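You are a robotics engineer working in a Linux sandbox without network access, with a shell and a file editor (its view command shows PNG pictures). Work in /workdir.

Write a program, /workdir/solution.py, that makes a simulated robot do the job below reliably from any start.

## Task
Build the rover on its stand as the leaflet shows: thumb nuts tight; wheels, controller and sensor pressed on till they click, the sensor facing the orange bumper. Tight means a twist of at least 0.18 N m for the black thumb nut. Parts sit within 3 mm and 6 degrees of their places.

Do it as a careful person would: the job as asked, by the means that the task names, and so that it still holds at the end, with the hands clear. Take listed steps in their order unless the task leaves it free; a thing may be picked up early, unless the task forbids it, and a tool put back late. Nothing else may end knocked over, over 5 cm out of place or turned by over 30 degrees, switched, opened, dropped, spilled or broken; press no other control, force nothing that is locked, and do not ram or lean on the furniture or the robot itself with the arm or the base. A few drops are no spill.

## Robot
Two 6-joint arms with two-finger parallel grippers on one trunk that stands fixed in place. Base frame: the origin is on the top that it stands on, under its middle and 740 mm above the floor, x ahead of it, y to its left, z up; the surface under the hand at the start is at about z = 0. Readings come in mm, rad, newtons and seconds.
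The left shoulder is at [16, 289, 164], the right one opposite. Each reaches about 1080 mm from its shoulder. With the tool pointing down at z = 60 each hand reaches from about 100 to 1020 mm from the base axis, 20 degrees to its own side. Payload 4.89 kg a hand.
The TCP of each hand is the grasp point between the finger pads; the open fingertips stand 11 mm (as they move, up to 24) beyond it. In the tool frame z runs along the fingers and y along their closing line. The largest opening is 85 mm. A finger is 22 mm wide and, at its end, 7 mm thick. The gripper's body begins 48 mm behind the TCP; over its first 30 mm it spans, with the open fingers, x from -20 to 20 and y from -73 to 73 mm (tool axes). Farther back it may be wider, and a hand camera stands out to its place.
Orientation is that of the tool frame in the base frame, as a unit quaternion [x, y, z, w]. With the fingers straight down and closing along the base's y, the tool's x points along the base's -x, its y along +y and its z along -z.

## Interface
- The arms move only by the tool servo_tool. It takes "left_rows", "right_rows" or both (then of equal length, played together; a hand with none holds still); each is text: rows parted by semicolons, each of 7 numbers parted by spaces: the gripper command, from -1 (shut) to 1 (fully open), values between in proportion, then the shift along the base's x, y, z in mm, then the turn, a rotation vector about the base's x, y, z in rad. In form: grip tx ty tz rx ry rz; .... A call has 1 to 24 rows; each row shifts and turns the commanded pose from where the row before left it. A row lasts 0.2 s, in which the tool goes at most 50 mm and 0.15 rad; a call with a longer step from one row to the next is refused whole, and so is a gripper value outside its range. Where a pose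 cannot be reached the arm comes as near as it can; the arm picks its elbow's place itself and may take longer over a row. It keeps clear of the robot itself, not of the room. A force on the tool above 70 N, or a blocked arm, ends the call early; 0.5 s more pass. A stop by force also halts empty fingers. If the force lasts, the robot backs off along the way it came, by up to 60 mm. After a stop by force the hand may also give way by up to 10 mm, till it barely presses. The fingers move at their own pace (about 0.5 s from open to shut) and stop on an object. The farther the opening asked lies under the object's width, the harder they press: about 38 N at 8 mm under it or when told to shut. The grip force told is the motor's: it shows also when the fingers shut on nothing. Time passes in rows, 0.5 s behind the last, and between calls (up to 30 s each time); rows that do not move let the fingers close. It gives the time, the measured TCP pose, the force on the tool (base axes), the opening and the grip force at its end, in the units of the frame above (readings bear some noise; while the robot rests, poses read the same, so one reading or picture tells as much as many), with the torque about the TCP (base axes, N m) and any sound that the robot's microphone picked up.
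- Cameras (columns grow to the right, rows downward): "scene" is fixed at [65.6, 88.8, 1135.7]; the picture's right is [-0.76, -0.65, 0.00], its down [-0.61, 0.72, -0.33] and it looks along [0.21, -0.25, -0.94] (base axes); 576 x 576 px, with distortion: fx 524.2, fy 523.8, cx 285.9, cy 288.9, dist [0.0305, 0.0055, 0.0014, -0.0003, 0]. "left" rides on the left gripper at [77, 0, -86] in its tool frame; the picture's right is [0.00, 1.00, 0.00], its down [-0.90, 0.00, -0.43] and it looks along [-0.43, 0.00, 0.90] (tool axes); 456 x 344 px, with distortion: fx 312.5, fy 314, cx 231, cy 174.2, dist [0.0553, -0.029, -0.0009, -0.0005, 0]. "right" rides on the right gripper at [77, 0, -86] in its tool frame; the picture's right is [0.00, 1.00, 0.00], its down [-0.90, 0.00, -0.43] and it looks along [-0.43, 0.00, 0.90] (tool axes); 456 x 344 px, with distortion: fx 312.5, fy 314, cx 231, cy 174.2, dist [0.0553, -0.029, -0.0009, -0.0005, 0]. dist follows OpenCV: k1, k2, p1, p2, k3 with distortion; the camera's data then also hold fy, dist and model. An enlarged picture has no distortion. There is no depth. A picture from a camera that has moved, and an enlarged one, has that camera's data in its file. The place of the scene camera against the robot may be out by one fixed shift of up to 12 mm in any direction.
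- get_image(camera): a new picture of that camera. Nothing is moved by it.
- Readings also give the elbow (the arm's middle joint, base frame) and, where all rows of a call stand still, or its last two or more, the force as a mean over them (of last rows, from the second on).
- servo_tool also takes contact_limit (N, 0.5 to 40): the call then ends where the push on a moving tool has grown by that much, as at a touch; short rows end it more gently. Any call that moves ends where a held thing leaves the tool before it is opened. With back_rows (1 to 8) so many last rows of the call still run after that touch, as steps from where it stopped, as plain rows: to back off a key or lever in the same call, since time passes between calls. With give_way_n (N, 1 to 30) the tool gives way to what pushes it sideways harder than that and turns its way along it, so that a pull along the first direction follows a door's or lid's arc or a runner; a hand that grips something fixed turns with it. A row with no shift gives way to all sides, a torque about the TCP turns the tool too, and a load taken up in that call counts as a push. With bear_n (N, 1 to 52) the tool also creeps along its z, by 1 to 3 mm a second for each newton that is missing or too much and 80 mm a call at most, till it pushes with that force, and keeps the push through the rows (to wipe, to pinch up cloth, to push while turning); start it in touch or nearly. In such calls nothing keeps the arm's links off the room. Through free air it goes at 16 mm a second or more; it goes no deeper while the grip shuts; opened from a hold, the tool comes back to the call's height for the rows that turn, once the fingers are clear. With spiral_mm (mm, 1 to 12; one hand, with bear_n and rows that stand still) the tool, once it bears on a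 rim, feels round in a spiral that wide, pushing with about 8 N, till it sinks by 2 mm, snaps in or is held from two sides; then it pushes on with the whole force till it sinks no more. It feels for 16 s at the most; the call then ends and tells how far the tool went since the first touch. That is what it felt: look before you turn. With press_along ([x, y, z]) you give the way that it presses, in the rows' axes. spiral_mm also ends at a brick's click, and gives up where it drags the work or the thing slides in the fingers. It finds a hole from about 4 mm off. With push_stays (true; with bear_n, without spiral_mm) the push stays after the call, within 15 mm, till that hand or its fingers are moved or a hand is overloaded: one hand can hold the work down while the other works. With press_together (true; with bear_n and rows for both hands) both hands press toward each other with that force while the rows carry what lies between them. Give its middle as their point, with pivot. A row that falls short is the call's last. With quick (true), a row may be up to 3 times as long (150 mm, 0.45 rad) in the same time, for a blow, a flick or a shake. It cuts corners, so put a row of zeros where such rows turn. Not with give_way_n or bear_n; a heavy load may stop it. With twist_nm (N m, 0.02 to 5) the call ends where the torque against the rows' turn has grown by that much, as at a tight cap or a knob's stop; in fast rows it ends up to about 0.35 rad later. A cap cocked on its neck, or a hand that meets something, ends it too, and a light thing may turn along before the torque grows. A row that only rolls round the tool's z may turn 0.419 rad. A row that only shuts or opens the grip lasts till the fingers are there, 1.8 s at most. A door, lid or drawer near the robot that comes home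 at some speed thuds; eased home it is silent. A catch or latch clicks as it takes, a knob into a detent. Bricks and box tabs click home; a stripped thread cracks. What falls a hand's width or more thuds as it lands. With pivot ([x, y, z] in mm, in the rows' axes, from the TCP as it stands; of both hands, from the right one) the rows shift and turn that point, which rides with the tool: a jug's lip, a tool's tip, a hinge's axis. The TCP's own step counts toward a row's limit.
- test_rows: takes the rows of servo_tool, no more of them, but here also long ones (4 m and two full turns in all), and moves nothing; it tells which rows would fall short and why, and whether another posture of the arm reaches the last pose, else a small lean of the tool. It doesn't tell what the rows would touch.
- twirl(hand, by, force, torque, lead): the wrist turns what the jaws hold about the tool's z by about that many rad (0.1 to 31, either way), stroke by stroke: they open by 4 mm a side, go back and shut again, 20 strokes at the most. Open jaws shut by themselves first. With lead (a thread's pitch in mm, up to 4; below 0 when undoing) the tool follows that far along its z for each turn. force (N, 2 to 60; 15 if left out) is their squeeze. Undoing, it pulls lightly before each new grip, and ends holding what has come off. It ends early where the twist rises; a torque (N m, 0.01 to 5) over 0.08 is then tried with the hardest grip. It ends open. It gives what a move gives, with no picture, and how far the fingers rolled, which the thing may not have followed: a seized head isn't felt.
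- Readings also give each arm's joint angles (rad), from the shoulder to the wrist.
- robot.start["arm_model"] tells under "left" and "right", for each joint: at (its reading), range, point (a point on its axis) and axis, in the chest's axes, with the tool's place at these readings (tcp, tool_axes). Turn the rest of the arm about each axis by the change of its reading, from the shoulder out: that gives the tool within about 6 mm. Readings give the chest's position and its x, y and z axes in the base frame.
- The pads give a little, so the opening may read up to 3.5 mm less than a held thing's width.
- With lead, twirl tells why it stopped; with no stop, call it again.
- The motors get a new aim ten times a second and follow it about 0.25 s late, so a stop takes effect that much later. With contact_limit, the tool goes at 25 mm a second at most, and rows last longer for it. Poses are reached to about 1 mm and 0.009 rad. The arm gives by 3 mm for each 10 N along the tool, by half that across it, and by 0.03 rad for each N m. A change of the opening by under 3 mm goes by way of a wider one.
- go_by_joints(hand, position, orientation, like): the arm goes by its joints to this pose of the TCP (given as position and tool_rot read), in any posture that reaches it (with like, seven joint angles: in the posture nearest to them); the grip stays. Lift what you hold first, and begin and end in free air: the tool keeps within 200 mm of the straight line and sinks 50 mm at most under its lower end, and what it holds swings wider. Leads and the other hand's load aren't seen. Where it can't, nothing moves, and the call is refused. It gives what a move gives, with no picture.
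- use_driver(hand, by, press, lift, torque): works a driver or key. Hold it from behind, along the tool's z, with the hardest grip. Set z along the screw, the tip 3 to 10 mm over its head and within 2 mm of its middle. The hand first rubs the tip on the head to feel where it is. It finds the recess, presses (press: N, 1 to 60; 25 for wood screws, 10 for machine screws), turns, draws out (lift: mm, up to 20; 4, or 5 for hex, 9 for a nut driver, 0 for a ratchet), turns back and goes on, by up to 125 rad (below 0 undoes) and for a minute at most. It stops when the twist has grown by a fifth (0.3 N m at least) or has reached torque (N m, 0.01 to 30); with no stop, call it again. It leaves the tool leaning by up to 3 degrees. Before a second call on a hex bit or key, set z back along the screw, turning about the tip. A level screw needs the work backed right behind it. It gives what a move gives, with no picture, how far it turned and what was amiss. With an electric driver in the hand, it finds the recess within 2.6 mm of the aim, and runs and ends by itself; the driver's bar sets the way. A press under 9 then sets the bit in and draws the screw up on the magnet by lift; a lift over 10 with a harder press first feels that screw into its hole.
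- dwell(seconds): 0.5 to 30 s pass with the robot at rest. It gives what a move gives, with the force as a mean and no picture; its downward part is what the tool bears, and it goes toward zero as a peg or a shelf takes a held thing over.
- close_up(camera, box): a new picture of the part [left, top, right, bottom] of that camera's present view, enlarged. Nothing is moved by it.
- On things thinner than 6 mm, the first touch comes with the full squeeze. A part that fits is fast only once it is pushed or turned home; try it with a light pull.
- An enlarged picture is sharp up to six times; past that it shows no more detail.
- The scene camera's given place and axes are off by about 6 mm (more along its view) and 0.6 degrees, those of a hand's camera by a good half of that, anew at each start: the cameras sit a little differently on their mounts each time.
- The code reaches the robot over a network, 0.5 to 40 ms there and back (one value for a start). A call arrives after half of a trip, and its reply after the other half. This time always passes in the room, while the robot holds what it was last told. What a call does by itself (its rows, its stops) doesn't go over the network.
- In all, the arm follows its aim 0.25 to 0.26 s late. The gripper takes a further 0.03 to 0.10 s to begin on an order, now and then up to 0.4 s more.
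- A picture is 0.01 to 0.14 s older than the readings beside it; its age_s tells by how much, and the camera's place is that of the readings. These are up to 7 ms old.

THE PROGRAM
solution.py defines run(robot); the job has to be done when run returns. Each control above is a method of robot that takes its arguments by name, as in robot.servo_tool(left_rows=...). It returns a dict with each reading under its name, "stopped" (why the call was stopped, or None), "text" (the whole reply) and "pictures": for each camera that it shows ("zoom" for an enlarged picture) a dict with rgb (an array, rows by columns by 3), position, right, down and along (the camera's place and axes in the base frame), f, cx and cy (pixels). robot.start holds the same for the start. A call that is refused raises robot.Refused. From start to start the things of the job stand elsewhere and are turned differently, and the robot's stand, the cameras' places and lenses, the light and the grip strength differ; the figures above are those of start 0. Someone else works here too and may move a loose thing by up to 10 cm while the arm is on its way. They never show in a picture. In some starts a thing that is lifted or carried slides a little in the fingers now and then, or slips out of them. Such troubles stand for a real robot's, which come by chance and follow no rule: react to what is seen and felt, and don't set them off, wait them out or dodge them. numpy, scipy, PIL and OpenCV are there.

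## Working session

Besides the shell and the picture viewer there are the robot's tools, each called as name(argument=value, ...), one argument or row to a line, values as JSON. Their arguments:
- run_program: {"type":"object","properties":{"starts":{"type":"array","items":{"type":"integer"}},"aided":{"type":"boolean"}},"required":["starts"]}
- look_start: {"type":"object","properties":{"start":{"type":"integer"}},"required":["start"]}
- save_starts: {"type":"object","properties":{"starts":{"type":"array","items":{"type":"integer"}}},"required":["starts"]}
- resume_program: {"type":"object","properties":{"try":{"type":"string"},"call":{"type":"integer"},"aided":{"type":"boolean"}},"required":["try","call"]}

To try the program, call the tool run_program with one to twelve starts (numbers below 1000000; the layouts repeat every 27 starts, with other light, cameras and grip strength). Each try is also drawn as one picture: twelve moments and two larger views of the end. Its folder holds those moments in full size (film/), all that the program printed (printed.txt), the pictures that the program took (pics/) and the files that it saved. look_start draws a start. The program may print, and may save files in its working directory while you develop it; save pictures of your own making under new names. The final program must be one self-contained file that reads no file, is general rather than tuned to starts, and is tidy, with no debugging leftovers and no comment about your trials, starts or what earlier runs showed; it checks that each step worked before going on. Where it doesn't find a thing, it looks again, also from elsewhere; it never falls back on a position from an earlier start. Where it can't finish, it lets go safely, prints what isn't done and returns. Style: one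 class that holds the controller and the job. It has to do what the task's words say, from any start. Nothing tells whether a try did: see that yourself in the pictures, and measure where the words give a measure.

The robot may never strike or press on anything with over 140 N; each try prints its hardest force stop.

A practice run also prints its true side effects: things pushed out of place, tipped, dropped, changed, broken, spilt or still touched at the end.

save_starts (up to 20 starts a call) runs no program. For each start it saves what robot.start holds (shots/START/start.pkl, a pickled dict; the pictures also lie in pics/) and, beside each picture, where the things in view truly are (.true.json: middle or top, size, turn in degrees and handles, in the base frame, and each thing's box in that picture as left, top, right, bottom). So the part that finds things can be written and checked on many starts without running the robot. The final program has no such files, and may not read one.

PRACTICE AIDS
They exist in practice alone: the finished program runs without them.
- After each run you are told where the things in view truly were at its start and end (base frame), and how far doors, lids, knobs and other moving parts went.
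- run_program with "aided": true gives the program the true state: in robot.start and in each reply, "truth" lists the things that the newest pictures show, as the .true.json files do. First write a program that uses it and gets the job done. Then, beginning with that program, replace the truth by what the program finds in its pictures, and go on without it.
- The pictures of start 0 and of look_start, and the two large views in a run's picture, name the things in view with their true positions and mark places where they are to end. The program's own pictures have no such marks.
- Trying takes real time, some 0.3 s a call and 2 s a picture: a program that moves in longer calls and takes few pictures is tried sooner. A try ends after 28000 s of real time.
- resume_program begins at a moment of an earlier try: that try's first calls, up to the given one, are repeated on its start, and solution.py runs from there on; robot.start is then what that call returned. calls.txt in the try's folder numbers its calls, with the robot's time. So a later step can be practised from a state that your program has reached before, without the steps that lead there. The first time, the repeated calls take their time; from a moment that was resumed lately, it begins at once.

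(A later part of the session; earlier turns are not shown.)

```bash
cd /workdir && cat src/a_head.py src/b_kit.py
```

```text
"""Builds the rover kit on its stand with two arms and their hand cameras.

Lengths are in mm. A pose is a 4 x 4 matrix. Every part is modelled as a few boxes and rods;
the same model serves to find the part in pictures and to keep the hands clear of it.
"""
import re
from collections import namedtuple
from functools import lru_cache, reduce
from itertools import islice, product
from types import SimpleNamespace

import cv2
import numpy as np
from scipy import ndimage, sparse
from scipy.optimize import least_squares
from scipy.sparse.csgraph import dijkstra
from scipy.spatial import ConvexHull
from scipy.spatial.transform import Rotation

Solid = namedtuple("Solid", "round frame half bevel paint")
View = namedtuple("View", "hand rgb camera f cx cy tool blockers")
Fit = namedtuple("Fit", "pose agreement shown support", defaults=(0.0, 0.0, 0.0))
Match = namedtuple("Match", "evidence share pose")
X, Y, Z = np.eye(3)
SIDES = (-1, 1)


# ---------------------------------------------------------------- poses and solids

def pose(position=(0, 0, 0), turn=(0, 0, 0)):
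    """The pose at a position, turned by a rotation vector in degrees."""
    matrix = np.eye(4)
    matrix[:3, :3] = Rotation.from_rotvec(np.radians(turn)).as_matrix()
    matrix[:3, 3] = position
    return matrix


def axes(y, z, position=(0, 0, 0)):
    """The pose with the given y and z axes."""
    matrix = np.eye(4)
    matrix[:3] = np.column_stack([np.cross(y, z), y, z, position])
    return matrix


def inverse(matrix):
    return np.linalg.inv(matrix)


def carry(matrix, points):
    return np.asarray(points, float) @ matrix[:3, :3].T + matrix[:3, 3]


def shifted(matrix, shift):
    return pose(shift) @ matrix


def turned(matrix, turn):
    """The pose turned about its own origin by a rotation vector in base axes, in degrees."""
    return pose(matrix[:3, 3], turn) @ pose(-matrix[:3, 3]) @ matrix


def turn_between(start, end):
    return np.degrees(Rotation.from_matrix(end[:3, :3] @ start[:3, :3].T).as_rotvec())


def length(vectors):
    return np.linalg.norm(vectors, axis=-1)


def unit(vectors):
    return vectors / np.maximum(length(vectors), 1e-12)[..., None]


def angle(a, b):
    return np.degrees(np.arccos(np.clip(np.dot(a, b), -1, 1)))


def swing(a, b):
    """The least turn that takes the direction a to b."""
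    axis = np.cross(a, b)
    if length(axis) < 1e-6:
        axis = np.cross(a, Y if abs(a[1]) < 0.9 else X)
    return unit(axis) * angle(a, b)


def without_spin(matrix, model):
    """The pose with the origin and z axis of matrix that is turned the least from the model."""
    return shifted(turned(model, swing(model[:3, 2], matrix[:3, 2])), (matrix - model)[:3, 3])


def alike(matrices, model, degrees=35, shift=60):
    """Which of the poses are within so many degrees and mm of the model."""
    facing = (matrices[..., :3, :3] * model[:3, :3]).sum((-1, -2)) > 1 + 2 * np.cos(np.radians(degrees))
    return facing & (length(matrices[..., :3, 3] - model[:3, 3]) < shift)


def wrap(degrees):
    return (degrees + 180) % 360 - 180


def from_segment(points, start, end):
    way = end - start
    share = np.clip(((points - start) * way).sum(-1) / (way * way).sum(-1), 0, 1)
    return length(points - start - share[..., None] * way)


def heading(degrees):
    return np.array([np.cos(np.radians(degrees)), np.sin(np.radians(degrees)), 0])


def box(centre, size, paint=None, bevel=0.0):
    return Solid(False, pose(centre), np.array(size) / 2, bevel, paint)


def rod(centre, axis, diameter, height, paint=None, bevel=0.0):
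    return Solid(True, pose(centre, swing(Z, axis)), np.array([diameter, diameter, height]) / 2, bevel, paint)


def placed(shape, matrix):
    return [solid._replace(frame=matrix @ solid.frame) for solid in shape]


def distance(solid, points):
    """The signed distance of points from a solid."""
    local = (points - solid.frame[:3, 3]) @ solid.frame[:3, :3]
    if solid.round:
        excess = np.stack([np.hypot(local[..., 0], local[..., 1]), abs(local[..., 2])], -1) - solid.half[1:]
    else:
        excess = abs(local) - solid.half
    return length(np.maximum(excess, 0)) + np.minimum(excess.max(-1), 0)


def skin(shape, gap):
    """Points on the surfaces of a shape, at most gap apart."""
    points = []
    for solid in shape:
        counts = np.ceil(2 * solid.half / gap).astype(int) + 1
        grid = np.stack(np.meshgrid(*[np.linspace(-1, 1, n) for n in counts]), -1).reshape(-1, 3)
        grid = grid[abs(grid).max(1) > 0.999]
        if solid.round:
            grid[:, :2] = unit(grid[:, :2]) * abs(grid[:, :2]).max(1)[:, None]
        points.append(carry(solid.frame, grid * solid.half))
    return np.concatenate(points)


def depths(shape, eye, directions):
    """How far each ray goes till it meets each solid; infinite where it misses."""
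    result = []
    for solid in shape:
        start = (eye - solid.frame[:3, 3]) @ solid.frame[:3, :3]
        way = directions @ solid.frame[:3, :3]
        way[abs(way) < 1e-9] = 1e-9
        half = solid.half - 0.3 * solid.bevel
        middle, spread = -start / way, half / abs(way)
        enter, leave = middle - spread, middle + spread
        if solid.round:
            a, b = (way[:, :2] ** 2).sum(1), way[:, :2] @ start[:2]
            root = b * b - a * (start[:2] @ start[:2] - half[0] ** 2)
            chord = np.sqrt(np.maximum(root, 0))
            enter = np.maximum((-b - chord) / a, enter[:, 2])
            leave = np.where(root > 0, np.minimum((-b + chord) / a, leave[:, 2]), -1)
        else:
            enter, leave = enter.max(1), leave.min(1)
        result.append(np.where((enter <= leave) & (enter > 0), enter, np.inf))
    return np.array(result).reshape(len(shape), len(directions))


def paints_met(shape, eye, directions):
    """The paint that each ray meets first, or an empty name, and how far it goes till then."""
    met = np.r_[np.full((1, directions[..., 0].size), np.inf), depths(shape, eye, directions.reshape(-1, 3))]
    paints = np.array([""] + [str(solid.paint) for solid in shape])
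    return paints[met.argmin(0)].reshape(directions.shape[:-1]), met.min(0).reshape(directions.shape[:-1])


def silhouette(solid, eye, gap):
    """Points on the outline of a solid as seen from the eye, with the outward normals there."""
    eye = carry(inverse(solid.frame), eye)
    half = np.maximum(solid.half - solid.bevel, 0)
    pieces = [np.zeros((0, 9))]

    def straight(corner, axis):
        count = int(2 * (half @ axis) / gap)
        spots = (corner + np.outer((2 * np.arange(count) + 1) / max(count, 1) - 1, axis)) * half
        pieces.append(np.c_[spots, np.tile(np.r_[axis, corner], (count, 1))])

    if solid.round:
        around = np.linspace(0, 2 * np.pi, max(12, int(2 * np.pi * half[0] / gap)), endpoint=False)
        ring = np.c_[np.cos(around), np.sin(around), 0 * around]
        for side in SIDES:
            rim = ring[(ring @ eye > half[0]) != (side * eye[2] > half[2])] + side * Z
            pieces.append(np.c_[rim * half, np.cross(Z, rim), rim])
            if length(eye[:2]) > half[0]:
                tangent = np.arctan2(eye[1], eye[0]) + side * np.arccos(half[0] / length(eye[:2]))
                straight(heading(np.degrees(tangent)), Z)
    else:
        for (u, v, axis), a, b in product(((X, Y, Z), (Y, Z, X), (Z, X, Y)), SIDES, SIDES):
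            if (a * eye @ u > half @ u) != (b * eye @ v > half @ v):
                straight(a * u + b * v, axis)
    points, along, outward = np.split(np.concatenate(pieces), 3, axis=1)
    normals = unit(np.cross(along, points - eye))
    normals *= np.where((normals * outward).sum(1) < 0, -1, 1)[:, None]
    return carry(solid.frame, points + solid.bevel * normals), normals @ solid.frame[:3, :3].T


def visible_outline(shape, eye, gap, blockers=()):
    """The outline points of a shape that have another paint behind them, and which are not blocked."""
    pieces = [silhouette(solid, eye, gap) if solid.paint else (np.zeros((0, 3)),) * 2 for solid in shape]
    owner = np.repeat(np.arange(len(shape)), [len(piece[0]) for piece in pieces])
    points, normals = map(np.concatenate, zip(*pieces))
    sight = points + 0.15 * normals - eye
    met = depths(shape, eye, unit(sight))
    met[owner, np.arange(len(owner))] = np.inf
    paints = np.array([str(solid.paint) for solid in shape])
    blends = np.isfinite(met.min(0)) & (paints[met.argmin(0)] == paints[owner])
    keep = (met.min(0) > length(sight) - 0.3) & ~blends
    blocked = depths(blockers, eye, unit(sight[keep])).min(0, initial=np.inf) < length(sight[keep]) - 0.3
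    return points[keep], normals[keep], ~blocked

# ---------------------------------------------------------------- the kit

PLATE_HEIGHT = 44.0
CORNERS = list(product(SIDES, SIDES))
STUDS = [np.array([89.0 * a, 34.0 * b, 0]) for a, b in CORNERS]

# The chassis' frame lies in the middle of the plate's top, with x pointing away from the bumper.
CHASSIS = [box((0, 0, -2), (200, 130, 4), "plate"), box((-104.6, 0, 3), (8.6, 110, 13.5), "orange", 2.5)]
for a, b in CORNERS:
    CHASSIS += [
        box((4.7 * a, 28.5 * b, 0), (2, 45, 0.1), "copper"), box((17 * a, 50.6 * b, 0), (26, 2, 0.1), "copper"),
        rod((89 * a, 34 * b, 16), Z, 6, 32, "steel", 0.7),
        box((28.5 * a, 20.6 * b, 3.5), (13, 3, 7)), box((36.1 * a, 11 * b, 3.5), (3, 22, 7)),
        box((61 * a, 39 * b, 6.5), (36, 3, 13)), box((79.1 * a, 50.5 * b, 6.5), (3, 26, 13)),
        box((50.5 * a, 62.1 * b, 5), (15, 3, 10)), box((11.6 * a, 50.6 * b, 3.5), (3, 15, 7))]
STAND = [box((0, 0, -24), (150, 60, 40)), box((0, 0, -41), (170, 100, 6)), box((0, 0, -42), (22, 142, 4))]
STAND += [rod((61 * side, 0, 2), Z, 6, 4) for side in SIDES]
RACK = [box((0, 0, 3), (60, 60, 6))] + [box((20 * side, 0, 9), (4, 60, 6)) for side in SIDES]

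# The frame of each part lies in the middle of its main body.
SHAPES = {
    "chassis": CHASSIS,
    "battery": [box((0, 0, 0), (68, 37, 19), "blue", 3), box((0, 0, 9.5), (50, 28, 0.1), "white")],
    "motor": [box((13, 0, 0), (36.8, 18.8, 21.8), "yellow", 1.6), rod((-15.8, 0, 0), X, 18.7, 20.8, "steel", 1.2),
              rod((-28.8, 0, 0), X, 18.1, 5.2, "black", 1.2), rod((20.5, 14.55, 0), Y, 5.2, 10.3, "white")],
    "spacer": [rod((0, 0, 0), Z, 14.9, 22.7, "grey")]
    + [rod((0, 0, 11.35 * side), Z, size, thick, paint) for side in SIDES
       for size, thick, paint in ((14.9, 0.1, "white"), (6.6, 0.2, "hole"))],
    "deck": [box((0, 0, 0), (200, 130, 4), "brown"), box((0, 0, 2), (200, 130, 0.1), "wood"),
             box((-27, 0, 22), (22, 22, 40), "black", 1.5), box((-27, 0, 46), (10, 10, 8), "grey")]
    + [rod(stud + 2 * Z, Z, 7.5, 0.2, "hole") for stud in STUDS]
    + [box((36, 30.1 * side, 5), (47.2, 3, 6), "black") for side in SIDES]
    + [box((36 + 22.1 * a, 24 * b, 5), (3, 9, 6), "black") for a, b in CORNERS],
    "nut": [rod((0, 0, 3.75), Z, 26, 10.5, "black", 0.8), rod((0, 0, -5.25), Z, 16, 7.5, "black"),
            rod((0, 0, 9), Z, 9, 0.1, "brass"), rod((0, 0, 9), Z, 6.6, 0.2, "hole"),
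            rod((0, 0, -9), Z, 8, 0.1, "hole")],
    "wheel": [rod((0, 0, 0), Z, 56, 18, "black", 3), rod((0, 0, -11), Z, 11, 4, "red")]
    + [rod((0, 0, 9 * side), Z, 44, 0.1, "red") for side in SIDES],
    "controller": [box((0, 0, 0), (56, 40, 17), "green", 1), box((0, 2.6, 8.5), (15.4, 15.4, 0.1), "black")],
    "sensor": [box((0, 0, 0), (22, 46, 28), "teal", 1)]
    + [rod((15.2, 12.5 * side, 3), X, 16, 8.4, "steel", 0.8) for side in SIDES],
}

# ups: the part's axes that point up as it usually lies. marks: the paints by which it is spotted and
# the radius of that patch. round: it is the same all round its z axis.
Kind = namedtuple("Kind", "count ups marks radius round")
KINDS = {
    "chassis": Kind(1, [Z], ["orange"], 10, False),
    "deck": Kind(1, [Z], ["wood"], 60, False),
    "battery": Kind(1, [Z], ["blue"], 30, False),
    "motor": Kind(4, [Z, -Z], ["yellow"], 15, False),
    "sensor": Kind(1, [Z], ["teal"], 18, False),
    "controller": Kind(1, [Z], ["green"], 26, False),
    "wheel": Kind(4, [X], ["black", "red"], 24, True),
    "nut": Kind(4, [Z], ["black"], 14, True),
    "spacer": Kind(4, [Z], ["white"], 8, True),
}
SKINS = {kind: skin(shape, 5) for kind, shape in SHAPES.items()}

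# Pictures are balanced so that the mat has this colour. A paint is a range of log(red / green),
# of log(blue / green) and of log brightness, and the weight of its evidence.
MAT_COLOUR = np.array([90.0, 108.0, 78.0])
PAINTS = {
    "mat": (-0.24, -0.08, -0.38, -0.22, 3.5, 5.2, 1),
    "plate": (0.02, 0.15, -0.2, -0.04, 3.1, 4.8, 0.5),
    "orange": (0.42, 1.0, -3.5, -0.6, 3.6, 5.2, 2),
    "copper": (0.1, 0.4, -0.5, -0.25, 3.7, 5.5, 1),
    "steel": (-0.1, 0.14, -0.33, -0.04, 3.3, 5.6, 0.5),
    "blue": (-2.0, -0.15, 0.15, 1.2, 3.2, 5.0, 1.5),
    "white": (0.03, 0.17, -0.25, -0.05, 4.7, 5.6, 1.5),
    "grey": (-0.08, 0.12, -0.34, -0.05, 3.7, 5.2, 0.5),
    "yellow": (0.08, 0.36, -3.5, -0.72, 3.4, 5.2, 1.5),
    "black": (-0.03, 0.25, -0.4, 0.0, 2.0, 4.15, 1),
    "hole": (-0.2, 0.9, -1.5, 0.0, 2.0, 4.4, 0.5),
    "brass": (0.1, 0.32, -0.85, -0.45, 4.0, 5.4, 3),
    "wood": (0.22, 0.38, -0.65, -0.38, 4.2, 5.4, 1),
    "brown": (0.2, 0.6, -1.0, -0.25, 2.5, 4.8, 0.5),
    "red": (0.45, 3.0, -0.8, 0.05, 2.5, 4.8, 1.5),
    "green": (-2.5, -0.3, -1.0, -0.3, 3.0, 4.9, 1.5),
    "teal": (-2.5, -0.33, -0.17, 0.08, 3.2, 5.1, 1.5),
}

# Where a part can be held: the point between the pads, their closing line, the width there and
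# half the size of the patch that they can touch.
GRIPS = {
    "battery": [((0, 0, 0), Y, 37, (31, 0, 6.5)), ((0, 0, 0), X, 68, (0, 15, 6.5)), ((0, 0, 0), Z, 19, (31, 15, 0))],
    "motor": [((0, 0, 0), X, 63, (0, 6, 6)), ((13, -4, 0), Z, 22, (15, 4, 0))]
    + [((-17.5, 0, 0), np.roll(heading(a), 1), 18.7, (8, 0, 0)) for a in (0, 20, 90, 160)],
    "spacer": [((0, 0, 0), heading(a), 15, (0, 0, 11)) for a in range(0, 180, 15)],
    "deck": [((-27, 0, 18), X, 22, (0, 10, 16)), ((-27, 0, 18), Y, 22, (10, 0, 16))],
    "nut": [((0, 0, 3), heading(a), 26, (0, 0, 4.5)) for a in range(0, 180, 15)],
    "wheel": [((0, 0, z), heading(a), 56, (0, 0, 2.5)) for a in range(0, 180, 15) for z in (3.5, -3.5)],
    "controller": [((0, 0, 0), Y, 40, (27, 0, 7.5)), ((0, 0, 0), X, 56, (0, 19, 7.5)), ((0, 0, 0), Z, 17, (27, 19, 0))],
    "sensor": [((0, 0, 2), Y, 46, (10, 0, 11)), ((0, 0, 0), Z, 28, (10, 22, 0)), ((4.2, 0, 3), X, 30.4, (0, 12, 5))],
}
# More of them, for a part that has fallen into a narrow place.
SPARE_GRIPS = {
    "motor": [((21.5, 0, 0), Y, 18.8, (8, 0, 9.5)), ((21.5, 0, 0), Z, 22, (8, 8, 0))]
    + [((-17.5, 0, 0), np.roll(heading(a), 1), 18.7, (12, 0, 0)) for a in (45, 70, 110, 135)],
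    "spacer": [((0, 0, 0), Z, 23, (5.5, 5.5, 0))],
    "nut": [((0, 0, 0), Z, 18, (5.5, 5.5, 0))],
    "wheel": [(19 * heading(a), Z, 18, (4, 4, 0)) for a in range(0, 360, 45)],
}
# How far the fingertips may go past that point, the firmest hold first.
GRIP_DEPTHS = {"wheel": (12, 7, 2), "sensor": (8, 4, 0)}
USUAL_DEPTHS = (6, 2, -2)
# The axes that can point up when a part is laid down on the mat.
ALL_AXES = [X, Y, Z, -X, -Y, -Z]
STABLE_UPS = {"battery": ALL_AXES, "motor": [Z, -Z, Y], "spacer": [Z, -Z, X], "deck": [Z], "nut": [Z, -Z, X],
              "wheel": [X, Z, -Z], "controller": ALL_AXES, "sensor": [Z, -Z, X, Y, -Y]}

# Turns after which a part still has nearly the same outline.
LOOKALIKES = {"battery": [180 * X], "motor": [90 * X, 180 * X, -90 * X], "nut": [180 * X], "controller": [180 * X],
              "sensor": [180 * X, 180 * Y, 180 * Z]}

# The parts that click home, and the push in newtons that they may be given.
CLICK_FORCES = {"wheel": 12, "controller": 22, "sensor": 22}
# The twists in N m to which a thumb nut is turned: the second is for a grip too weak for the first.
NUT_TWISTS = (0.26, 0.21)
THREAD_PITCH = 1.0


def seat(name, kind, where, entry, way=-Z):
    """A part's place on the chassis; it goes in along way and is guided over the last entry mm."""
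    return SimpleNamespace(name=name, kind=kind, where=where, way=way, entry=entry, part=None)


def leaflet():
    """The seats in the order of the leaflet's steps."""
    corners = [(("rear" if a > 0 else "front") + (" right" if b > 0 else " left"), a, b) for a, b in CORNERS]
    return [
        seat("battery", "battery", pose(9.5 * Z), 7),
        *(seat(f"{name} motor", "motor", axes(b * Y, a * b * Z, (45.5 * a, 50.55 * b, 11)), 13)
          for name, a, b in corners),
        *(seat(f"{name} spacer", "spacer", pose((89 * a, 34 * b, 11.5)), 32) for name, a, b in corners),
        seat("deck", "deck", pose(25 * Z), 9),
        *(seat(f"{name} thumb nut", "nut", pose((89 * a, 34 * b, 36)), 5) for name, a, b in corners),
        *(seat(f"{name} wheel", "wheel", axes(b * Z, b * Y, (66 * a, 75.3 * b, 11)), 9, -b * Y)
          for name, a, b in corners),
        seat("controller", "controller", pose((36, 0, 35.5), 90 * Z), 6),
        seat("sensor", "sensor", pose((-27, 0, 81), 180 * Z), 8),
    ]


def same_poses(kind, where):
    """The poses in which a part looks and fits as it does in the given one."""
    spins = range(0, 360, 15) if KINDS[kind].round else (0, 180) if kind in ("battery", "controller") else (0,)
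    flips = (0, 180) if kind == "spacer" else (0,)
    return [where @ pose(turn=flip * X) @ pose(turn=spin * Z) for flip in flips for spin in spins]


# ---------------------------------------------------------------- the hands

HANDS = {"left": 1, "right": -1}
OPEN = 85.0
ARM_STIFFNESS = 2.8
SHOULDER_HEIGHT, WRIST_OFFSET, WRIST_LINK, WRIST_LENGTH = 164.0, 133.0, 100.0, 242.0
JOINT_RADIUS = 85.0
HAND_BALLS = [((0, 0, -60), 55), ((0, 0, -150), 55), ((0, 0, -242), 50), ((77, 0, -100), 25),
              ((0, 50, -20), 15), ((0, -50, -20), 15)]
DOWN = axes(Y, -Z)
CAMERA_MOUNT = axes(unit(np.array([-0.9027, 0, -0.4303])), unit(np.array([-0.4303, 0, 0.9027])), (77, 0, -86))


def fingertip(opening):
    """How far the fingertips stand beyond the TCP."""
    return np.interp(opening, (0, 20, 40, 62, 85), (24, 23.7, 22.3, 18.4, 11))


def fingers(opening):
    tip, half = fingertip(opening), opening / 2
    return [box((0, side * y, tip - back), size) for side in SIDES for y, back, size in (
        (half + 3.75, 19, (22, 7.5, 38)), (half + 9, 26, (14, 8, 24)),
        (half + 14, 48, (28, 28, 22)), (38.75, 73, (40, 66.5, 28)))]


@lru_cache(maxsize=None)
def hand_points(opening):
    """Points on the fingers, the gripper's body, the camera and the wrist."""
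    shape = fingers(opening)
    body = [rod((0, 0, -175), Z, 90, 220), box((72, 0, -100), (66, 50, 46))]
    return np.concatenate([skin(shape[0::4] + shape[1::4], 4), skin(shape[2::4] + shape[3::4], 10), skin(body, 18)])


def lowest_point(holds, tools):
    """The height of the hand's lowest point; tools has a row of poses for each hold."""
    widths, lowest = np.array([hold.width for hold in holds]), np.full(tools.shape[:2], np.inf)
    for width in set(widths):
        points, rows = hand_points(width), tools[widths == width][..., 2, :]
        heights = (rows @ np.r_[point, 1] for point in points[ConvexHull(points).vertices])
        lowest[widths == width] = reduce(np.minimum, heights)
    return lowest


@lru_cache(maxsize=None)
def grasps(kind, spare=False):
    """All ways to hold a part: the tool's pose in the part's frame, the width and a cost.

    Slanted fingers can also take it by a corner of their pads, which keeps them off the mat.
    Spare holds are less firm: they may be shallow, or near an edge of the pads.
    """
    result, grid = [], np.array(list(product(np.linspace(-1, 1, 9), repeat=3)))
    grips = GRIPS[kind] + (SPARE_GRIPS.get(kind, []) if spare else [])
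    for (centre, closing, width, patch), side, slant in product(grips, SIDES, range(0, 360, 15)):
        approach = carry(pose(turn=slant * closing), X if abs(closing[2]) > 0.01 else Z)
        places = [(depth, 0, 0.8 * rank) for rank, depth in enumerate(GRIP_DEPTHS.get(kind, USUAL_DEPTHS))]
        places += [(2.5, 7.5 * corner, 2.0) for corner in SIDES if slant % 90]
        if spare:
            places = [(depth, aside, (abs(aside) - depth + 6) / 4)
                      for depth in (6, 2, -2, -5.5) for aside in (0, -7.5, 7.5, -14, 14)]
        for depth, aside, cost in places:
            tips = axes(side * closing, approach, centre) @ pose((aside, 0, depth))
            touched = carry(inverse(tips), centre + grid * patch)
            touched = touched[(abs(touched[:, 0]) < 10.3) & (touched[:, 2] < -0.7)]
            tool = backed(tips, fingertip(width))
            if (len(touched) and length(np.ptp(touched, axis=0)) > 3.5
                    and distance_to(carry(tool, hand_points(width + 2)), SHAPES[kind]) > 0.4):
                out_of_sight = max(0, -inverse(tool)[0, 3]) / 40
                result.append(SimpleNamespace(tool=tool, width=width, cost=cost + out_of_sight))
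    return result


def pointing(yaw, pitch=0.0, position=(0, 0, 0)):
    """A tool pose with the fingers down; a pitch of 25 degrees makes the camera look straight down."""
    return pose(position, yaw * Z) @ DOWN @ pose(turn=pitch * Y)


def aimed(target, reach, yaw, pitch):
    """The tool pose from which the camera looks at a point from the given distance."""
    tool = pointing(yaw, pitch)
    return shifted(tool, target - carry(tool @ CAMERA_MOUNT, reach * Z))


def backed(tool, by):
    return tool @ pose(-by * Z)


def distance_to(points, solids):
    """The least distance of the points from the solids, where that is under 8 mm."""
    least = 8.0
    low, high = points.min(0), points.max(0)
    for solid in solids:
        centre, extent = solid.frame[:3, 3], abs(solid.frame[:3, :3]) @ solid.half + 8
        if (centre + extent > low).all() and (centre - extent < high).all():
            near = points[(abs(points - centre) < extent).all(1)]
            least = distance(solid, near).min(initial=least)
    return least
```

```bash
cd /workdir && cat src/d_ctrl.py
```

```text
# ---------------------------------------------------------------- the robot and the job

CELL = 5.0
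GROUND = np.concatenate([pixel_grid(np.arange(-150, 800, CELL), np.arange(-750, 750, CELL)),
                         np.zeros((300, 190, 1))], -1)
# How far ahead and to the side parts are looked for, and how far the hands may go.
WORK_AREA = (620.0, 560.0)
HAND_LIMITS = (640.0, 660.0)
CLUTTER_HEIGHT = 280.0
LOOSE_HEIGHT = 62.0
BIN_HEIGHT = 80.0
FULL_FRAME = (0, 0, 456, 344)
# How well a part must be seen to count as surely known; a mounted one ranks above all that is seen.
SURE, MOUNTED = 0.74, 2.0
LOOK_BACK = 85.0
# The point on the chassis that the camera looks at, its distance, and the tool's yaw and pitch.
CALIBRATION_VIEWS = [(0, 0, 270, 50, 10), (30, -80, 250, 0, 0), (20, 90, 260, 0, 30), (-60, 0, 230, -70, 25),
                     (70, 0, 240, -90, -20), (0, 0, 260, -135, 5), (0, 0, 300, -60, 15), (0, 0, 330, 20, -15),
                     (0, 0, 250, -110, 30)]


def cells(points):
    """The index of the ground cells under the points."""
    index = np.round((points[..., :2] - GROUND[0, 0, :2]) / CELL).astype(int)
    return index[..., 1].clip(0, GROUND.shape[0] - 1), index[..., 0].clip(0, GROUND.shape[1] - 1)


def cheapest_path(cost, start, end):
    """Closely spaced points on a smooth path over the ground that keeps a map of costs low."""
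    cost = cost[::2, ::2]
    ids = np.arange(cost.size).reshape(cost.shape)
    pairs = ((ids[:, :-1], ids[:, 1:], 1), (ids[:-1], ids[1:], 1),
             (ids[:-1, :-1], ids[1:, 1:], 1.41), (ids[1:, :-1], ids[:-1, 1:], 1.41))
    a, b = (np.concatenate([pair[k].ravel() for pair in pairs]) for k in (0, 1))
    lengths = np.concatenate([np.full(pair[0].size, pair[2]) for pair in pairs])
    graph = sparse.coo_matrix((lengths * (cost.flat[a] + cost.flat[b]), (a, b)), (cost.size, cost.size))
    first, last = (ids[tuple(index // 2 for index in cells(point))] for point in (start, end))
    onward = dijkstra(graph, directed=False, indices=last, return_predecessors=True)[1]
    nodes = [first]
    while nodes[-1] != last:
        nodes.append(onward[nodes[-1]])
    corners = np.array([start, *GROUND[::2, ::2].reshape(-1, 3)[nodes[1:-1]], end]) * (1, 1, 0)
    smooth = ndimage.gaussian_filter1d(np.pad(corners, ((8, 8), (0, 0)), "reflect", reflect_type="odd"), 2, axis=0)
    return resample(smooth[8:-8], np.arange(len(corners)), max(40, len(corners)))


def resample(values, marks, count):
    """The rows of values at count places that are evenly spaced along their rising marks."""
    places = np.linspace(marks[0], marks[-1], count)
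    return np.column_stack([np.interp(places, marks, column) for column in values.T])


class RoverBuilder:
    """Controls both arms and does the job."""

    def __init__(self, robot):
        self.robot = robot
        self.reading = robot.start
        self.bases = {hand: np.array(robot.start["arm_model"][hand]["point"][0]) * (1, 1, 0) for hand in HANDS}
        self.aim = {hand: self.read_pose(hand) for hand in HANDS}
        self.opening = {hand: OPEN for hand in HANDS}
        self.adrift = set(HANDS)
        self.parked = set()
        self.correction = {hand: np.eye(4) for hand in HANDS}
        self.mat_colours = {hand: [] for hand in HANDS}
        self.chassis = None
        self.chassis_by_hand = {}
        self.parts = []
        self.lost = []
        self.racks = []
        self.held = None
        self.sounds = []
        self.failed_grips = []
        self.laid = []
        self.ground_seen = np.zeros(GROUND.shape[:2], bool)
        self.ground_free = np.zeros(GROUND.shape[:2], bool)
        self.clutter = np.full(GROUND.shape[:2], -np.inf)
        self.skyline = np.full(GROUND.shape[:2], 130 + JOINT_RADIUS)
        self.seats = leaflet()

    # ------------------------------------------------------------ moving

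    def read_pose(self, hand):
        turn = Rotation.from_quat(self.reading[f"{hand}_tool_rot"]).as_rotvec()
        return pose(self.reading[f"{hand}_position"], np.degrees(turn))

    def rows(self, hand, poses, start):
        grip = np.clip(self.opening[hand] / (OPEN / 2) - 1, -1, 1)
        steps = [np.r_[grip, b[:3, 3] - a[:3, 3], np.radians(turn_between(a, b))]
                 for a, b in zip([start] + poses, poses)]
        return {f"{hand}_rows": ";".join(" ".join(f"{value:.5f}" for value in step) for step in steps)}

    def take(self, reading):
        self.reading = reading
        self.sounds += re.findall(r"heard: (.*)", reading["text"])

    def lose_track(self, hand):
        """Notes that the commanded pose is no longer known exactly; the next picture will tell it."""
        self.aim[hand] = self.read_pose(hand)
        self.adrift.add(hand)

    def follow(self, hand, poses, **options):
        """Moves the tool through closely spaced poses; tells whether it got to the last one."""
        self.parked.discard(hand)
        for first in range(0, len(poses), 24):
            batch = poses[first:first + 24]
            self.take(self.robot.servo_tool(**self.rows(hand, batch, self.aim[hand]), **options))
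            self.aim[hand] = batch[-1]
            if self.reading["stopped"] or length(self.read_pose(hand)[:3, 3] - batch[-1][:3, 3]) > 15:
                self.lose_track(hand)
                return False
        return True

    def arm_bearing(self, hand, tools):
        """The direction of the arm's plane, and the wrist's place as seen from the arm's base."""
        wrist = (tools[..., :3, 3] - WRIST_LENGTH * tools[..., :3, 2] - self.bases[hand]) * (1, 1, 0)
        offset = HANDS[hand] * np.arcsin(WRIST_OFFSET / np.maximum(length(wrist), WRIST_OFFSET))
        return np.degrees(np.arctan2(wrist[..., 1], wrist[..., 0]) + offset), wrist

    def roll(self, hand, tools):
        """About how far the arm's last joint is turned in these tool poses."""
        x, z = tools[..., :3, 0], tools[..., :3, 2]
        upright = -(x + x[..., 2:] / np.maximum(1 - z[..., 2:], 1e-6) * z)
        return wrap(np.degrees(np.arctan2(upright[..., 1], upright[..., 0])) - self.arm_bearing(hand, tools)[0])

    def blend(self, hand, start, end, stations, step):
        """Poses through stations (x, y, z and the share of the turn that is done), a row apart each.

        The tool turns the way that the arm's last joint allows.
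        """
        (lean0, roll0), (lean1, roll1) = ((swing(-Z, tool[:3, 2]), self.roll(hand, tool)) for tool in (start, end))

        def poses_at(places):
            tools = np.tile(np.eye(4), (len(places), 1, 1))
            leans = Rotation.from_rotvec(np.radians(lean0 + places[:, 3:] * (lean1 - lean0)))
            tools[:, :3, 3], tools[:, :3, :3] = places[:, :3], leans.as_matrix()
            yaws = roll0 + places[:, 3] * (roll1 - roll0) + self.arm_bearing(hand, tools @ DOWN)[0]
            turns = leans * Rotation.from_rotvec(np.outer(np.radians(yaws), Z))
            tools[:, :3, :3] = turns.as_matrix()
            return tools @ DOWN, np.degrees((turns[1:] * turns[:-1].inv()).magnitude())

        fine = resample(stations, np.arange(len(stations)), 8 * len(stations) + 50)
        effort = np.maximum(length(np.diff(fine[:, :3], axis=0)) / step, poses_at(fine)[1] / 7.8) + 1e-9
        return list(poses_at(resample(fine, np.r_[0, effort.cumsum()], int(effort.sum() + 2)))[0][1:])

    def line(self, hand, start, end, step=30.0):
        return self.blend(hand, start, end, np.array([[*start[:3, 3], 0], [*end[:3, 3], 1]]), step)

    def move(self, hand, end, step=30.0, **options):
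        return self.follow(hand, self.line(hand, self.aim[hand], end, step), **options)

    def set_fingers(self, hand, opening):
        self.opening[hand] = opening
        self.follow(hand, [self.aim[hand]])
        return self.reading[f"{hand}_opening"]

    def rest(self, seconds=0.5):
        self.take(self.robot.dwell(seconds=seconds))

    def forearm(self, hand, tools):
        """Where the forearm ends in these tool poses, and the direction from there to the wrist's joints."""
        bearing, side = np.radians(self.arm_bearing(hand, tools)[0]), HANDS[hand]
        inward = side * np.stack([np.sin(bearing), -np.cos(bearing), 0 * bearing], -1)
        wrist = tools[..., :3, 3] - WRIST_LENGTH * tools[..., :3, 2]
        return wrist + side * WRIST_LINK * unit(np.cross(tools[..., :3, 2], inward)) - WRIST_OFFSET * inward, inward

    def arm_dip(self, hand, tools):
        """How far the forearm and the wrist's joints come too low over the things on the table."""
        end, inward = self.forearm(hand, tools)
        joints = [end + share * WRIST_OFFSET * inward for share in (0, 0.5, 1)]
        joints.append(end + 90 * unit(self.bases[hand] + 450 * Z - end))
        return reduce(np.maximum, (self.skyline[cells(joint)] - joint[..., 2] for joint in joints))

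    def headroom(self, hand, tools):
        """About how far the arm stays from folding up and from meeting its own shoulder or the mast."""
        forearm_end, inward = self.forearm(hand, tools)
        foot, shoulder = self.bases[hand], self.bases[hand] + SHOULDER_HEIGHT * Z
        margins = [length(forearm_end - shoulder) - 160, 790 - length(forearm_end - shoulder),
                   from_segment(0 * Z, foot, forearm_end * (1, 1, 0)) - 160]
        for point, radius in HAND_BALLS:
            centre = tools[..., :3, :3] @ point + tools[..., :3, 3]
            margins += [from_segment(centre, shoulder, shoulder + WRIST_OFFSET * inward) - radius - 103,
                        from_segment(centre, foot, shoulder) - radius - 103, length(centre[..., :2]) - radius - 60]
        return np.min(margins, 0)

    def strain(self, hand, tools):
        """A cost for how awkward tool poses are for an arm."""
        roll, room, dip = self.roll(hand, tools), self.headroom(hand, tools), self.arm_dip(hand, tools)
        lean = np.degrees(np.arccos(np.clip(-tools[..., 2, 2], -1, 1)))
        crossing = np.maximum(0, -HANDS[hand] * tools[..., 1, 3] - 130) / 40
        cramp = np.maximum(0, 15 - room) / 5 + np.maximum(0, -room) / 3 + np.maximum(0, dip + 20) / 5
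        cost = 0.04 * lean + (roll / 200) ** 2 + cramp + crossing
        wrist = tools[..., :3, 3] - WRIST_LENGTH * tools[..., :3, 2]
        outside = (np.maximum(abs(wrist), abs(tools[..., :3, 3]))[..., :2] > HAND_LIMITS).any(-1)
        return np.where((abs(roll) > 165) | (room < -35) | (dip > 0) | (lean > 62) | outside, np.inf, cost)

    def intrusion(self, points):
        """How deep points reach into the space over large things that are not part of the kit."""
        return (self.clutter[cells(points[points[:, 2] < CLUTTER_HEIGHT])]).max(initial=0)

    def route(self, hand, start, end, load=None, direct=True):
        """Poses that lead from start to end, over the parts and round the clutter.

        load holds points, in the tool's frame, of what the hand carries. A load goes slowly and
        low. Unless it is direct, the route keeps to bare mat where it can.
        """
        empty = load is None
        tops = self.heights(0.0 if not empty else LOOSE_HEIGHT if self.chassis is not None else 130.0)
        size = 0 if empty else length(load[:, :2]).max()
        awkward = (np.maximum(0, 310 - length(GROUND - self.bases[hand])) / 12
                   + np.maximum(0, 220 - length(GROUND)) / 12
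                   + np.maximum(0, self.clutter + max(size, 90) + 15) / 15 * (min(start[2, 3], end[2, 3]) < 300))
        upright = np.tile(DOWN, GROUND.shape[:2] + (1, 1))
        upright[..., :3, 3] = GROUND + 150 * Z
        awkward += np.clip(20 - self.headroom(hand, upright), 0, 80) / 10
        if not direct:
            awkward += ndimage.maximum_filter(tops, int(2 * (size + 15) / CELL)) / 14
        path = cheapest_path(1 + awkward, start[:3, 3], end[:3, 3])
        freedom = np.cumsum(1 / (0.3 + awkward[cells(path)]) ** 2)
        share = (freedom - freedom[0]) / (freedom[-1] - freedom[0])
        path[:, 2] = np.linspace(start[2, 3], end[2, 3], len(path)) if empty else 0
        points = hand_points(OPEN if empty else round(self.opening[hand] + 12))[::3]
        points = points if empty else np.r_[points, load[::2]]
        tops = ndimage.maximum_filter(tops, 7) + 11
        turns = [start] + self.blend(hand, start, end, np.c_[path, share], 8)
        lifts = [max(0, (tops[cells(spots)] - spots[:, 2]).max()) for spots in (carry(tool, points) for tool in turns)]
        lifts = np.maximum(lifts, self.arm_dip(hand, np.array(turns)))
        places = np.array([tool[:3, 3] for tool in turns])
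        nearest = length(path[:, None, :2] - places[None, :, :2])
        heights = (places[:, 2] + lifts - np.maximum(nearest - 8, 0))[:, 1:].max(1)
        path[:, 2] = np.maximum(path[:, 2], heights)
        stations = np.r_[[[*start[:3, 3], 0]], np.c_[path, share], [[*end[:3, 3], 1]]]
        return self.blend(hand, start, end, stations, 38 if empty else 22)

    def reachable(self, hand, poses):
        """Asks the robot whether the arm gets through the poses, from where it stands now."""
        picks = np.unique(np.linspace(0, len(poses) - 1, 24).round().astype(int))
        try:
            reply = self.robot.test_rows(**self.rows(hand, [poses[k] for k in picks], self.aim[hand]))
        except self.robot.Refused:
            return False
        return "fall short" not in reply["text"]

    def make_way(self, hand):
        """Parks the other arm."""
        for other in set(HANDS) - self.parked - {hand}:
            self.park(other)

    def park(self, hand):
        self.opening[hand] = OPEN
        self.travel(hand, pointing(45 * HANDS[hand], 0, (360, 600 * HANDS[hand], 340)))
        self.parked.add(hand)

    def travel(self, hand, end):
        return self.follow(hand, self.route(hand, self.aim[hand], end))

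    def visit(self, hand, end):
        """Takes the empty hand to a pose for a look, if it can get there."""
        self.make_way(hand)
        poses = self.route(hand, self.aim[hand], end)
        if not self.reachable(hand, poses):
            return False
        self.opening[hand] = OPEN
        return self.follow(hand, poses + [end] * 2)

    # ------------------------------------------------------------ looking

    def kit(self, least=0.0, without=None):
        """The solids of the chassis and of the parts on the table that were seen at least that well."""
        parts = [part for part in self.parts if part.quality >= least and part is not without and part is not self.held]
        solids = [solid for part in parts for solid in placed(SHAPES[part.kind], self.pose_of(part))]
        return solids + placed(CHASSIS + STAND, self.chassis)

    def bulk(self, least=0.0, without=None):
        """The larger solids and the labels of the kit."""
        return [solid for solid in self.kit(least, without) if np.median(solid.half) > 10 or solid.half.min() > 1.6]

    def solids(self, without=None):
        """Everything known on the table."""
        return self.kit(without=without) + self.racks
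< truncated lines 282-338 >
...lace(blockers=view.blockers + self.bulk(SURE, without))

    def find_chassis(self, view):
        """The chassis' pose in a view, or None."""
        postures = [pose(PLATE_HEIGHT * Z, yaw * Z) for yaw in range(0, 360, 10)]
        for pixel in spot_marks(view, "chassis", cover(view, view.blockers))[:4]:
            guess = best_matches(view, "chassis", pixel, postures, 130)[0].pose
            fit = fit_pose([view], CHASSIS, guess, (10, 10, 5, 0.2, 0.2, 5), (10, 7, 4, 2, 1.5))
            if fit.agreement > 0.55 and fit.shown > 0.5:
                return fit.pose
        return None

    def calibrate(self, hand):
        """Looks at the chassis from several sides to learn the true place of the hand's camera."""
        side, views, guesses = HANDS[hand], [], []
        for x, y, reach, yaw, pitch in CALIBRATION_VIEWS:
            target = carry(self.chassis, (x, y * side, 0))
            if len(views) < 6 and self.visit(hand, aimed(target, reach, side * yaw, pitch)):
                self.rest()
                view = self.picture(hand)
                pixel = project(view, self.chassis[:3, 3])
                guess = match(view, "chassis", pixel, [shifted(self.chassis, -self.chassis[:3, 3] * (1, 1, 0))], 20)
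                fits = [fit_pose([view], CHASSIS, start, (6, 6, 6, 0.5, 0.5, 2), reaches)
                        for start in (guess[0].pose, self.chassis) for reaches in ((6, 4, 2, 1.2), (3, 3, 2, 1.2))]
                fit = max(fits, key=lambda each: each.agreement)
                if fit.agreement > 0.65:
                    views.append(view)
                    guesses.append(fit.pose)
        if len(views) < 4:
            return False
        correction, self.chassis, misfit = fit_camera(views, guesses)
        self.chassis_by_hand[hand] = self.chassis
        self.correction[hand] = self.correction[hand] @ correction
        return misfit < 0.3

    def postures(self, kind, ups, floor):
        """The poses in which a part may lie at the origin; a wheel may stand in a rack."""
        return [resting(kind, up, yaw, floor + (6 if kind == "wheel" and abs(up[2]) < 0.1 else 0))
                for up in ups for yaw in ((0,) if KINDS[kind].round and abs(up[2]) > 0.99 else range(0, 360, 15))]

    def identify(self, view, kind, pixel, ups, floor=0.0):
        """Fits a part that lies flat near a pixel."""
        size, fits = max(4.0, KINDS[kind].radius / 6), [Fit(None)]
        postures = self.postures(kind, ups, floor)
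        for _, share, guess in best_matches(view, kind, pixel, postures, max(8, 0.9 * KINDS[kind].radius))[:3]:
            if share > 0.1:
                fits.append(fit_pose([view], SHAPES[kind], guess, (5, 5, 0.3, 0.3, 0.3, 10), (size, size, 2.5, 1.5, 1)))
        return max(fits, key=quality)

    def missing(self, kind, least=0.0):
        """How many parts of a kind have not been seen at least that well."""
        return KINDS[kind].count - sum(part.kind == kind and part.quality >= least for part in self.parts)

    def scan(self, hand):
        """Looks for parts that lie as usual and are not yet surely known, from where the hand stands."""
        whole = self.picture(hand)
        for kind in (kind for kind in list(KINDS)[1:] if self.missing(kind, SURE)):
            hidden = cover(whole, whole.blockers + self.bulk(SURE))
            for pixel in spot_marks(whole, kind, hidden)[:14]:
                fit = self.identify(self.among_things(whole), kind, pixel, KINDS[kind].ups)
                if quality(fit) < 0.4 or self.occupied(kind, fit.pose, self.bulk(SURE)):
                    continue
                close = self.picture(hand, carry(fit.pose, SKINS[kind]))
                if close is not None:
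                    close = self.among_things(close)
                    fit = self.identify(close, kind, project(close, fit.pose[:3, 3]), KINDS[kind].ups)
                    if fit.pose is not None:
                        self.add_part(kind, likeliest([close], kind, fit))
                if not self.missing(kind, SURE):
                    break
        return whole

    def suspects(self, view, kind):
        """Yields the points at which a view shows a kind's paints where nothing known has them.

        With each comes the height of what lies under it.
        """
        paints = set(KINDS[kind].marks) | ({"plate", None} if "black" in KINDS[kind].marks else set())
        known = [solid for solid in self.solids() if solid.paint in paints and solid.half.max() > 3]
        eye, middle = view.camera[:3, 3], resting(kind, KINDS[kind].ups[0])[2, 3]
        for pixel in spot_marks(view, kind, cover(view, view.blockers + known))[:20]:
            way = rays(view, [pixel])
            floor = eye[2] + way[0, 2] * depths(self.bulk(), eye, way).min()
            floor = floor if floor > PLATE_HEIGHT - 3 else 0.0
            point = on_level(view, pixel, floor + middle)
            near_mat = ndimage.maximum_filter(self.ground_free, 21)[cells(point)] or floor > 0
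            if (near_mat and self.clutter[cells(point)] < 0 and (abs(point[:2]) < WORK_AREA).all() and way[0, 2] < 0
                    and min(length((point - base)[:2]) for base in [0 * Z, *self.bases.values()]) > 75):
                yield point, floor

    def weigh(self, hand, kind, point, floor):
        """Rates a suspect by one enlarged picture; gives the rating and where its middle seems to be."""
        view = self.picture(hand, point + length(SKINS[kind]).max() * np.array(ALL_AXES), 25)
        if view is None:
            return 0.0, point
        fit = self.identify(self.among_things(view), kind, project(view, point), STABLE_UPS[kind], floor)
        newly_there = floor > 0 or self.ground_free[cells(point)]
        return quality(fit) + 0.25 * newly_there, fit.pose[:3, 3] if quality(fit) > 0.45 else point

    def look_round(self, point, reach):
        """Yields the hand each time that its camera looks at a point from another side."""
        sides = [(hand, yaw, pitch, aimed(point, reach, yaw, pitch))
                 for hand in HANDS for yaw in range(0, 360, 30) for pitch in (-15, 0, 25, 50)]
        costs = np.array([self.strain(hand, tool) + self.intrusion(carry(tool, hand_points(OPEN))) / 2
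                          + 0.01 * length(turn_between(self.aim[hand], tool)) + 2 * (hand in self.parked)
                          + self.in_shadow(tool, point) - 0.02 * abs(pitch) for hand, _, pitch, tool in sides])
        looks = np.array([(tool @ CAMERA_MOUNT)[:3, 2] for *_, tool in sides])
        for _ in range(10):
            best = costs.argmin()
            if costs[best] > 40:
                return
            hand, tool = sides[best][0], sides[best][3]
            costs += 6 * (looks @ looks[best] > np.cos(np.radians(24)))
            costs[best] = np.inf
            if self.visit(hand, tool):
                costs += [0 if other == hand else 3 for other, *_ in sides]
                yield hand

    def in_shadow(self, tool, point):
        """A cost for known things that hide a point from the camera."""
        eye = carry(tool, CAMERA_MOUNT[:3, 3])
        sight = point + 8 * np.array(ALL_AXES) - eye
        return 8 * (depths(self.bulk(), eye, unit(sight)).min(0) < length(sight) - 12).mean()

    def examine(self, kind, point):
        """Looks closely at a point from three sides for a part in any pose."""
        views, size = [], length(SKINS[kind]).max()
        for hand in self.look_round(point, 190 + size):
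            self.rest()
            view = self.picture(hand, point + size * np.array(ALL_AXES), 26)
            views += [self.among_things(view)] if view else []
            if len(views) == 3:
                break
        fit = self.best_supported(views, kind, locate(views, kind, point)) if len(views) > 1 else None
        if fit:
            self.trace_locate(views, kind, fit)
            self.add_part(kind, fit._replace(pose=levelled(kind, fit.pose)))

    def best_supported(self, views, kind, fits):
        """The likeliest of the fits in which the part could really lie, or None."""
        if not self.supported(kind, fits[0].pose):
            fits = fits + lookalikes(views, kind, fits[0])
        fits = sorted((fit for fit in fits if self.supported(kind, fit.pose)), key=lambda fit: -fit.support)
        if not fits:
            return None
        fit = likeliest(views, kind, fits[0])
        return fit if self.supported(kind, fit.pose) else fits[0]

    def supported(self, kind, where):
        """Whether a part in this pose would rest on the mat, in a rack or on something known, and not in it."""
        points = carry(where, skin(SHAPES[kind], 2))
        lowest = points[:, 2].min()
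        cores = [solid._replace(frame=shifted(solid.frame, -Z), half=np.maximum(solid.half - 2, 0.6))
                 for solid in self.bulk(MOUNTED) if not solid.round and np.median(solid.half) > 10]
        if lowest < -2.5 or distance_to(points, cores) < 0:
            return False
        return lowest < (12 if kind == "wheel" else 2.5) or distance_to(points, self.solids()) < 2.5

    def search(self, kind, near=None):
        """Looks for one more part of a kind, round a point first and then everywhere; tells whether one is found."""
        def stations():
            if near is not None:
                yield from islice(self.look_round(near * (1, 1, 0) + 20 * Z, 330), 3)
            for hand in sorted(HANDS, key=lambda name: name in self.parked):
                yield from (hand for tool in self.lookouts(hand) if self.visit(hand, tool))
            yield from islice(self.look_round(self.chassis[:3, 3], 300), 6)

        def fresh(point):
            return all(length((point - other)[:2]) > 18 for other in tried)

        def found_among(rated):
            for _, point in sorted(rated, key=lambda each: -each[0]):
                if fresh(point):
                    tried.append(point)
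                    self.examine(kind, point)
                    if self.missing(kind, SURE) < unsure:
                        return True
            return False

        tried, doubtful, missing, unsure = [], [], self.missing(kind), self.missing(kind, SURE)
        for hand in stations():
            leads = [lead for lead in self.suspects(self.picture(hand), kind) if fresh(lead[0])]
            if near is not None:
                leads.sort(key=lambda lead: length((lead[0] - near)[:2]))
            rated = [self.weigh(hand, kind, *lead) for lead in leads[:5]]
            doubtful += rated
            if found_among([each for each in rated if each[0] > 0.75]):
                return True
        doubtful = sorted((each for each in doubtful if fresh(each[1])), key=lambda each: -each[0])
        return found_among(doubtful[:8]) or self.missing(kind) < missing

    def find_lost(self):
        """Looks for the parts that have fallen or were moved."""
        while self.lost:
            kind, near = self.lost.pop(0)
            if self.missing(kind):
                self.search(kind, near)

    @staticmethod
    def occupied(kind, where, solids):
        """Whether a part in this pose would lie inside one of the solids."""
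        return distance_to(carry(where, 0.6 * SKINS[kind][::4]), solids) < -1.0

    def add_part(self, kind, fit):
        """Takes a find in, unless something that is better known takes up its place."""
        part = SimpleNamespace(kind=kind, pose=fit.pose, quality=quality(fit), seat=None)
        in_seat = any(self.begun(part, seat) for seat in self.seats if seat.kind == kind and seat.part is None)
        rivals = [other for other in self.parts
                  if other.seat is None and self.occupied(kind, fit.pose, placed(SHAPES[other.kind], other.pose))]
        if (part.quality < 0.55 or (self.occupied(kind, fit.pose, self.bulk(MOUNTED)) and not in_seat)
                or any(part.quality < min(SURE, other.quality) for other in rivals)):
            return
        for other in rivals:
            self.forget(other)
            if other.quality >= SURE:
                self.lost.append((other.kind, other.pose[:3, 3]))
        self.parts.append(part)
        if self.missing(kind) < 0:
            self.forget(min(self.loose(kind), key=lambda each: each.quality))
        if kind == "wheel" and 31 < fit.pose[2, 3] < 37 and abs(fit.pose[2, 2]) < 0.2:
            self.racks += placed(RACK, axes(unit(fit.pose[:3, 2] * (1, 1, 0)), Z, fit.pose[:3, 3] * (1, 1, 0)))

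    def forget(self, part):
        self.parts = [other for other in self.parts if other is not part]

    def map_ground(self, view):
        """Notes where the bare mat shows; large areas where it never does are clutter."""
        pixels = project(view, GROUND)
        shown = sample(cover(view, view.blockers), pixels) < 0.01
        self.ground_seen |= shown
        self.ground_free |= shown & (sample(likeness(tones(cv2.blur(view.rgb, (3, 3))), "mat"), pixels) > 0.6)
        known = np.zeros_like(shown)
        known[cells(skin(self.solids(), 4))] = True
        other = self.ground_seen & ~self.ground_free & ~ndimage.binary_dilation(known, iterations=2)
        other = ndimage.binary_opening(ndimage.binary_closing(other, np.ones((4, 4))), np.ones((10, 10)))
        other = ndimage.binary_closing(other, np.ones((15, 15)))
        other |= ~self.ground_seen & (GROUND[..., 0] > 500)
        self.clutter = CELL * (ndimage.distance_transform_edt(other) - ndimage.distance_transform_edt(~other))

    def lookouts(self, hand):
        side = HANDS[hand]
        return [shifted(tool, np.array([x, y * side, 440]) - carry(tool, CAMERA_MOUNT[:3, 3]))
                for x, y, yaw, pitch in ((240, 90, 0, 28), (420, 100, 0, 18), (400, 390, 0, 18), (240, 300, 0, 32))
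                for tool in [pointing(yaw * side, pitch)]]

    def survey(self):
        """Finds the chassis, calibrates both cameras on it and finds the parts."""
        for hand in HANDS:
            self.move(hand, shifted(self.aim[hand], max(0, 350 - self.aim[hand][2, 3]) * Z))
        for hand in HANDS:
            for tool in self.lookouts(hand):
                if self.chassis is None and self.visit(hand, tool):
                    self.chassis = self.find_chassis(self.picture(hand))
            if self.chassis is None or not (self.calibrate(hand) or self.calibrate(hand)):
                return False
            for tool in self.lookouts(hand):
                if self.visit(hand, tool):
                    self.map_ground(self.scan(hand))
        unsure = [part for part in self.parts if part.quality < SURE]
        self.parts = [part for part in self.parts if part.quality >= SURE]
        for part in unsure:
            self.examine(part.kind, part.pose[:3, 3])
        for kind in list(KINDS)[1:]:
            while self.missing(kind, SURE) and self.search(kind):
                pass
        for part in self.parts:
            self.ground_free |= length((GROUND - part.pose[:3, 3])[..., :2]) < length(SKINS[part.kind]).max() + 10
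        return True
```

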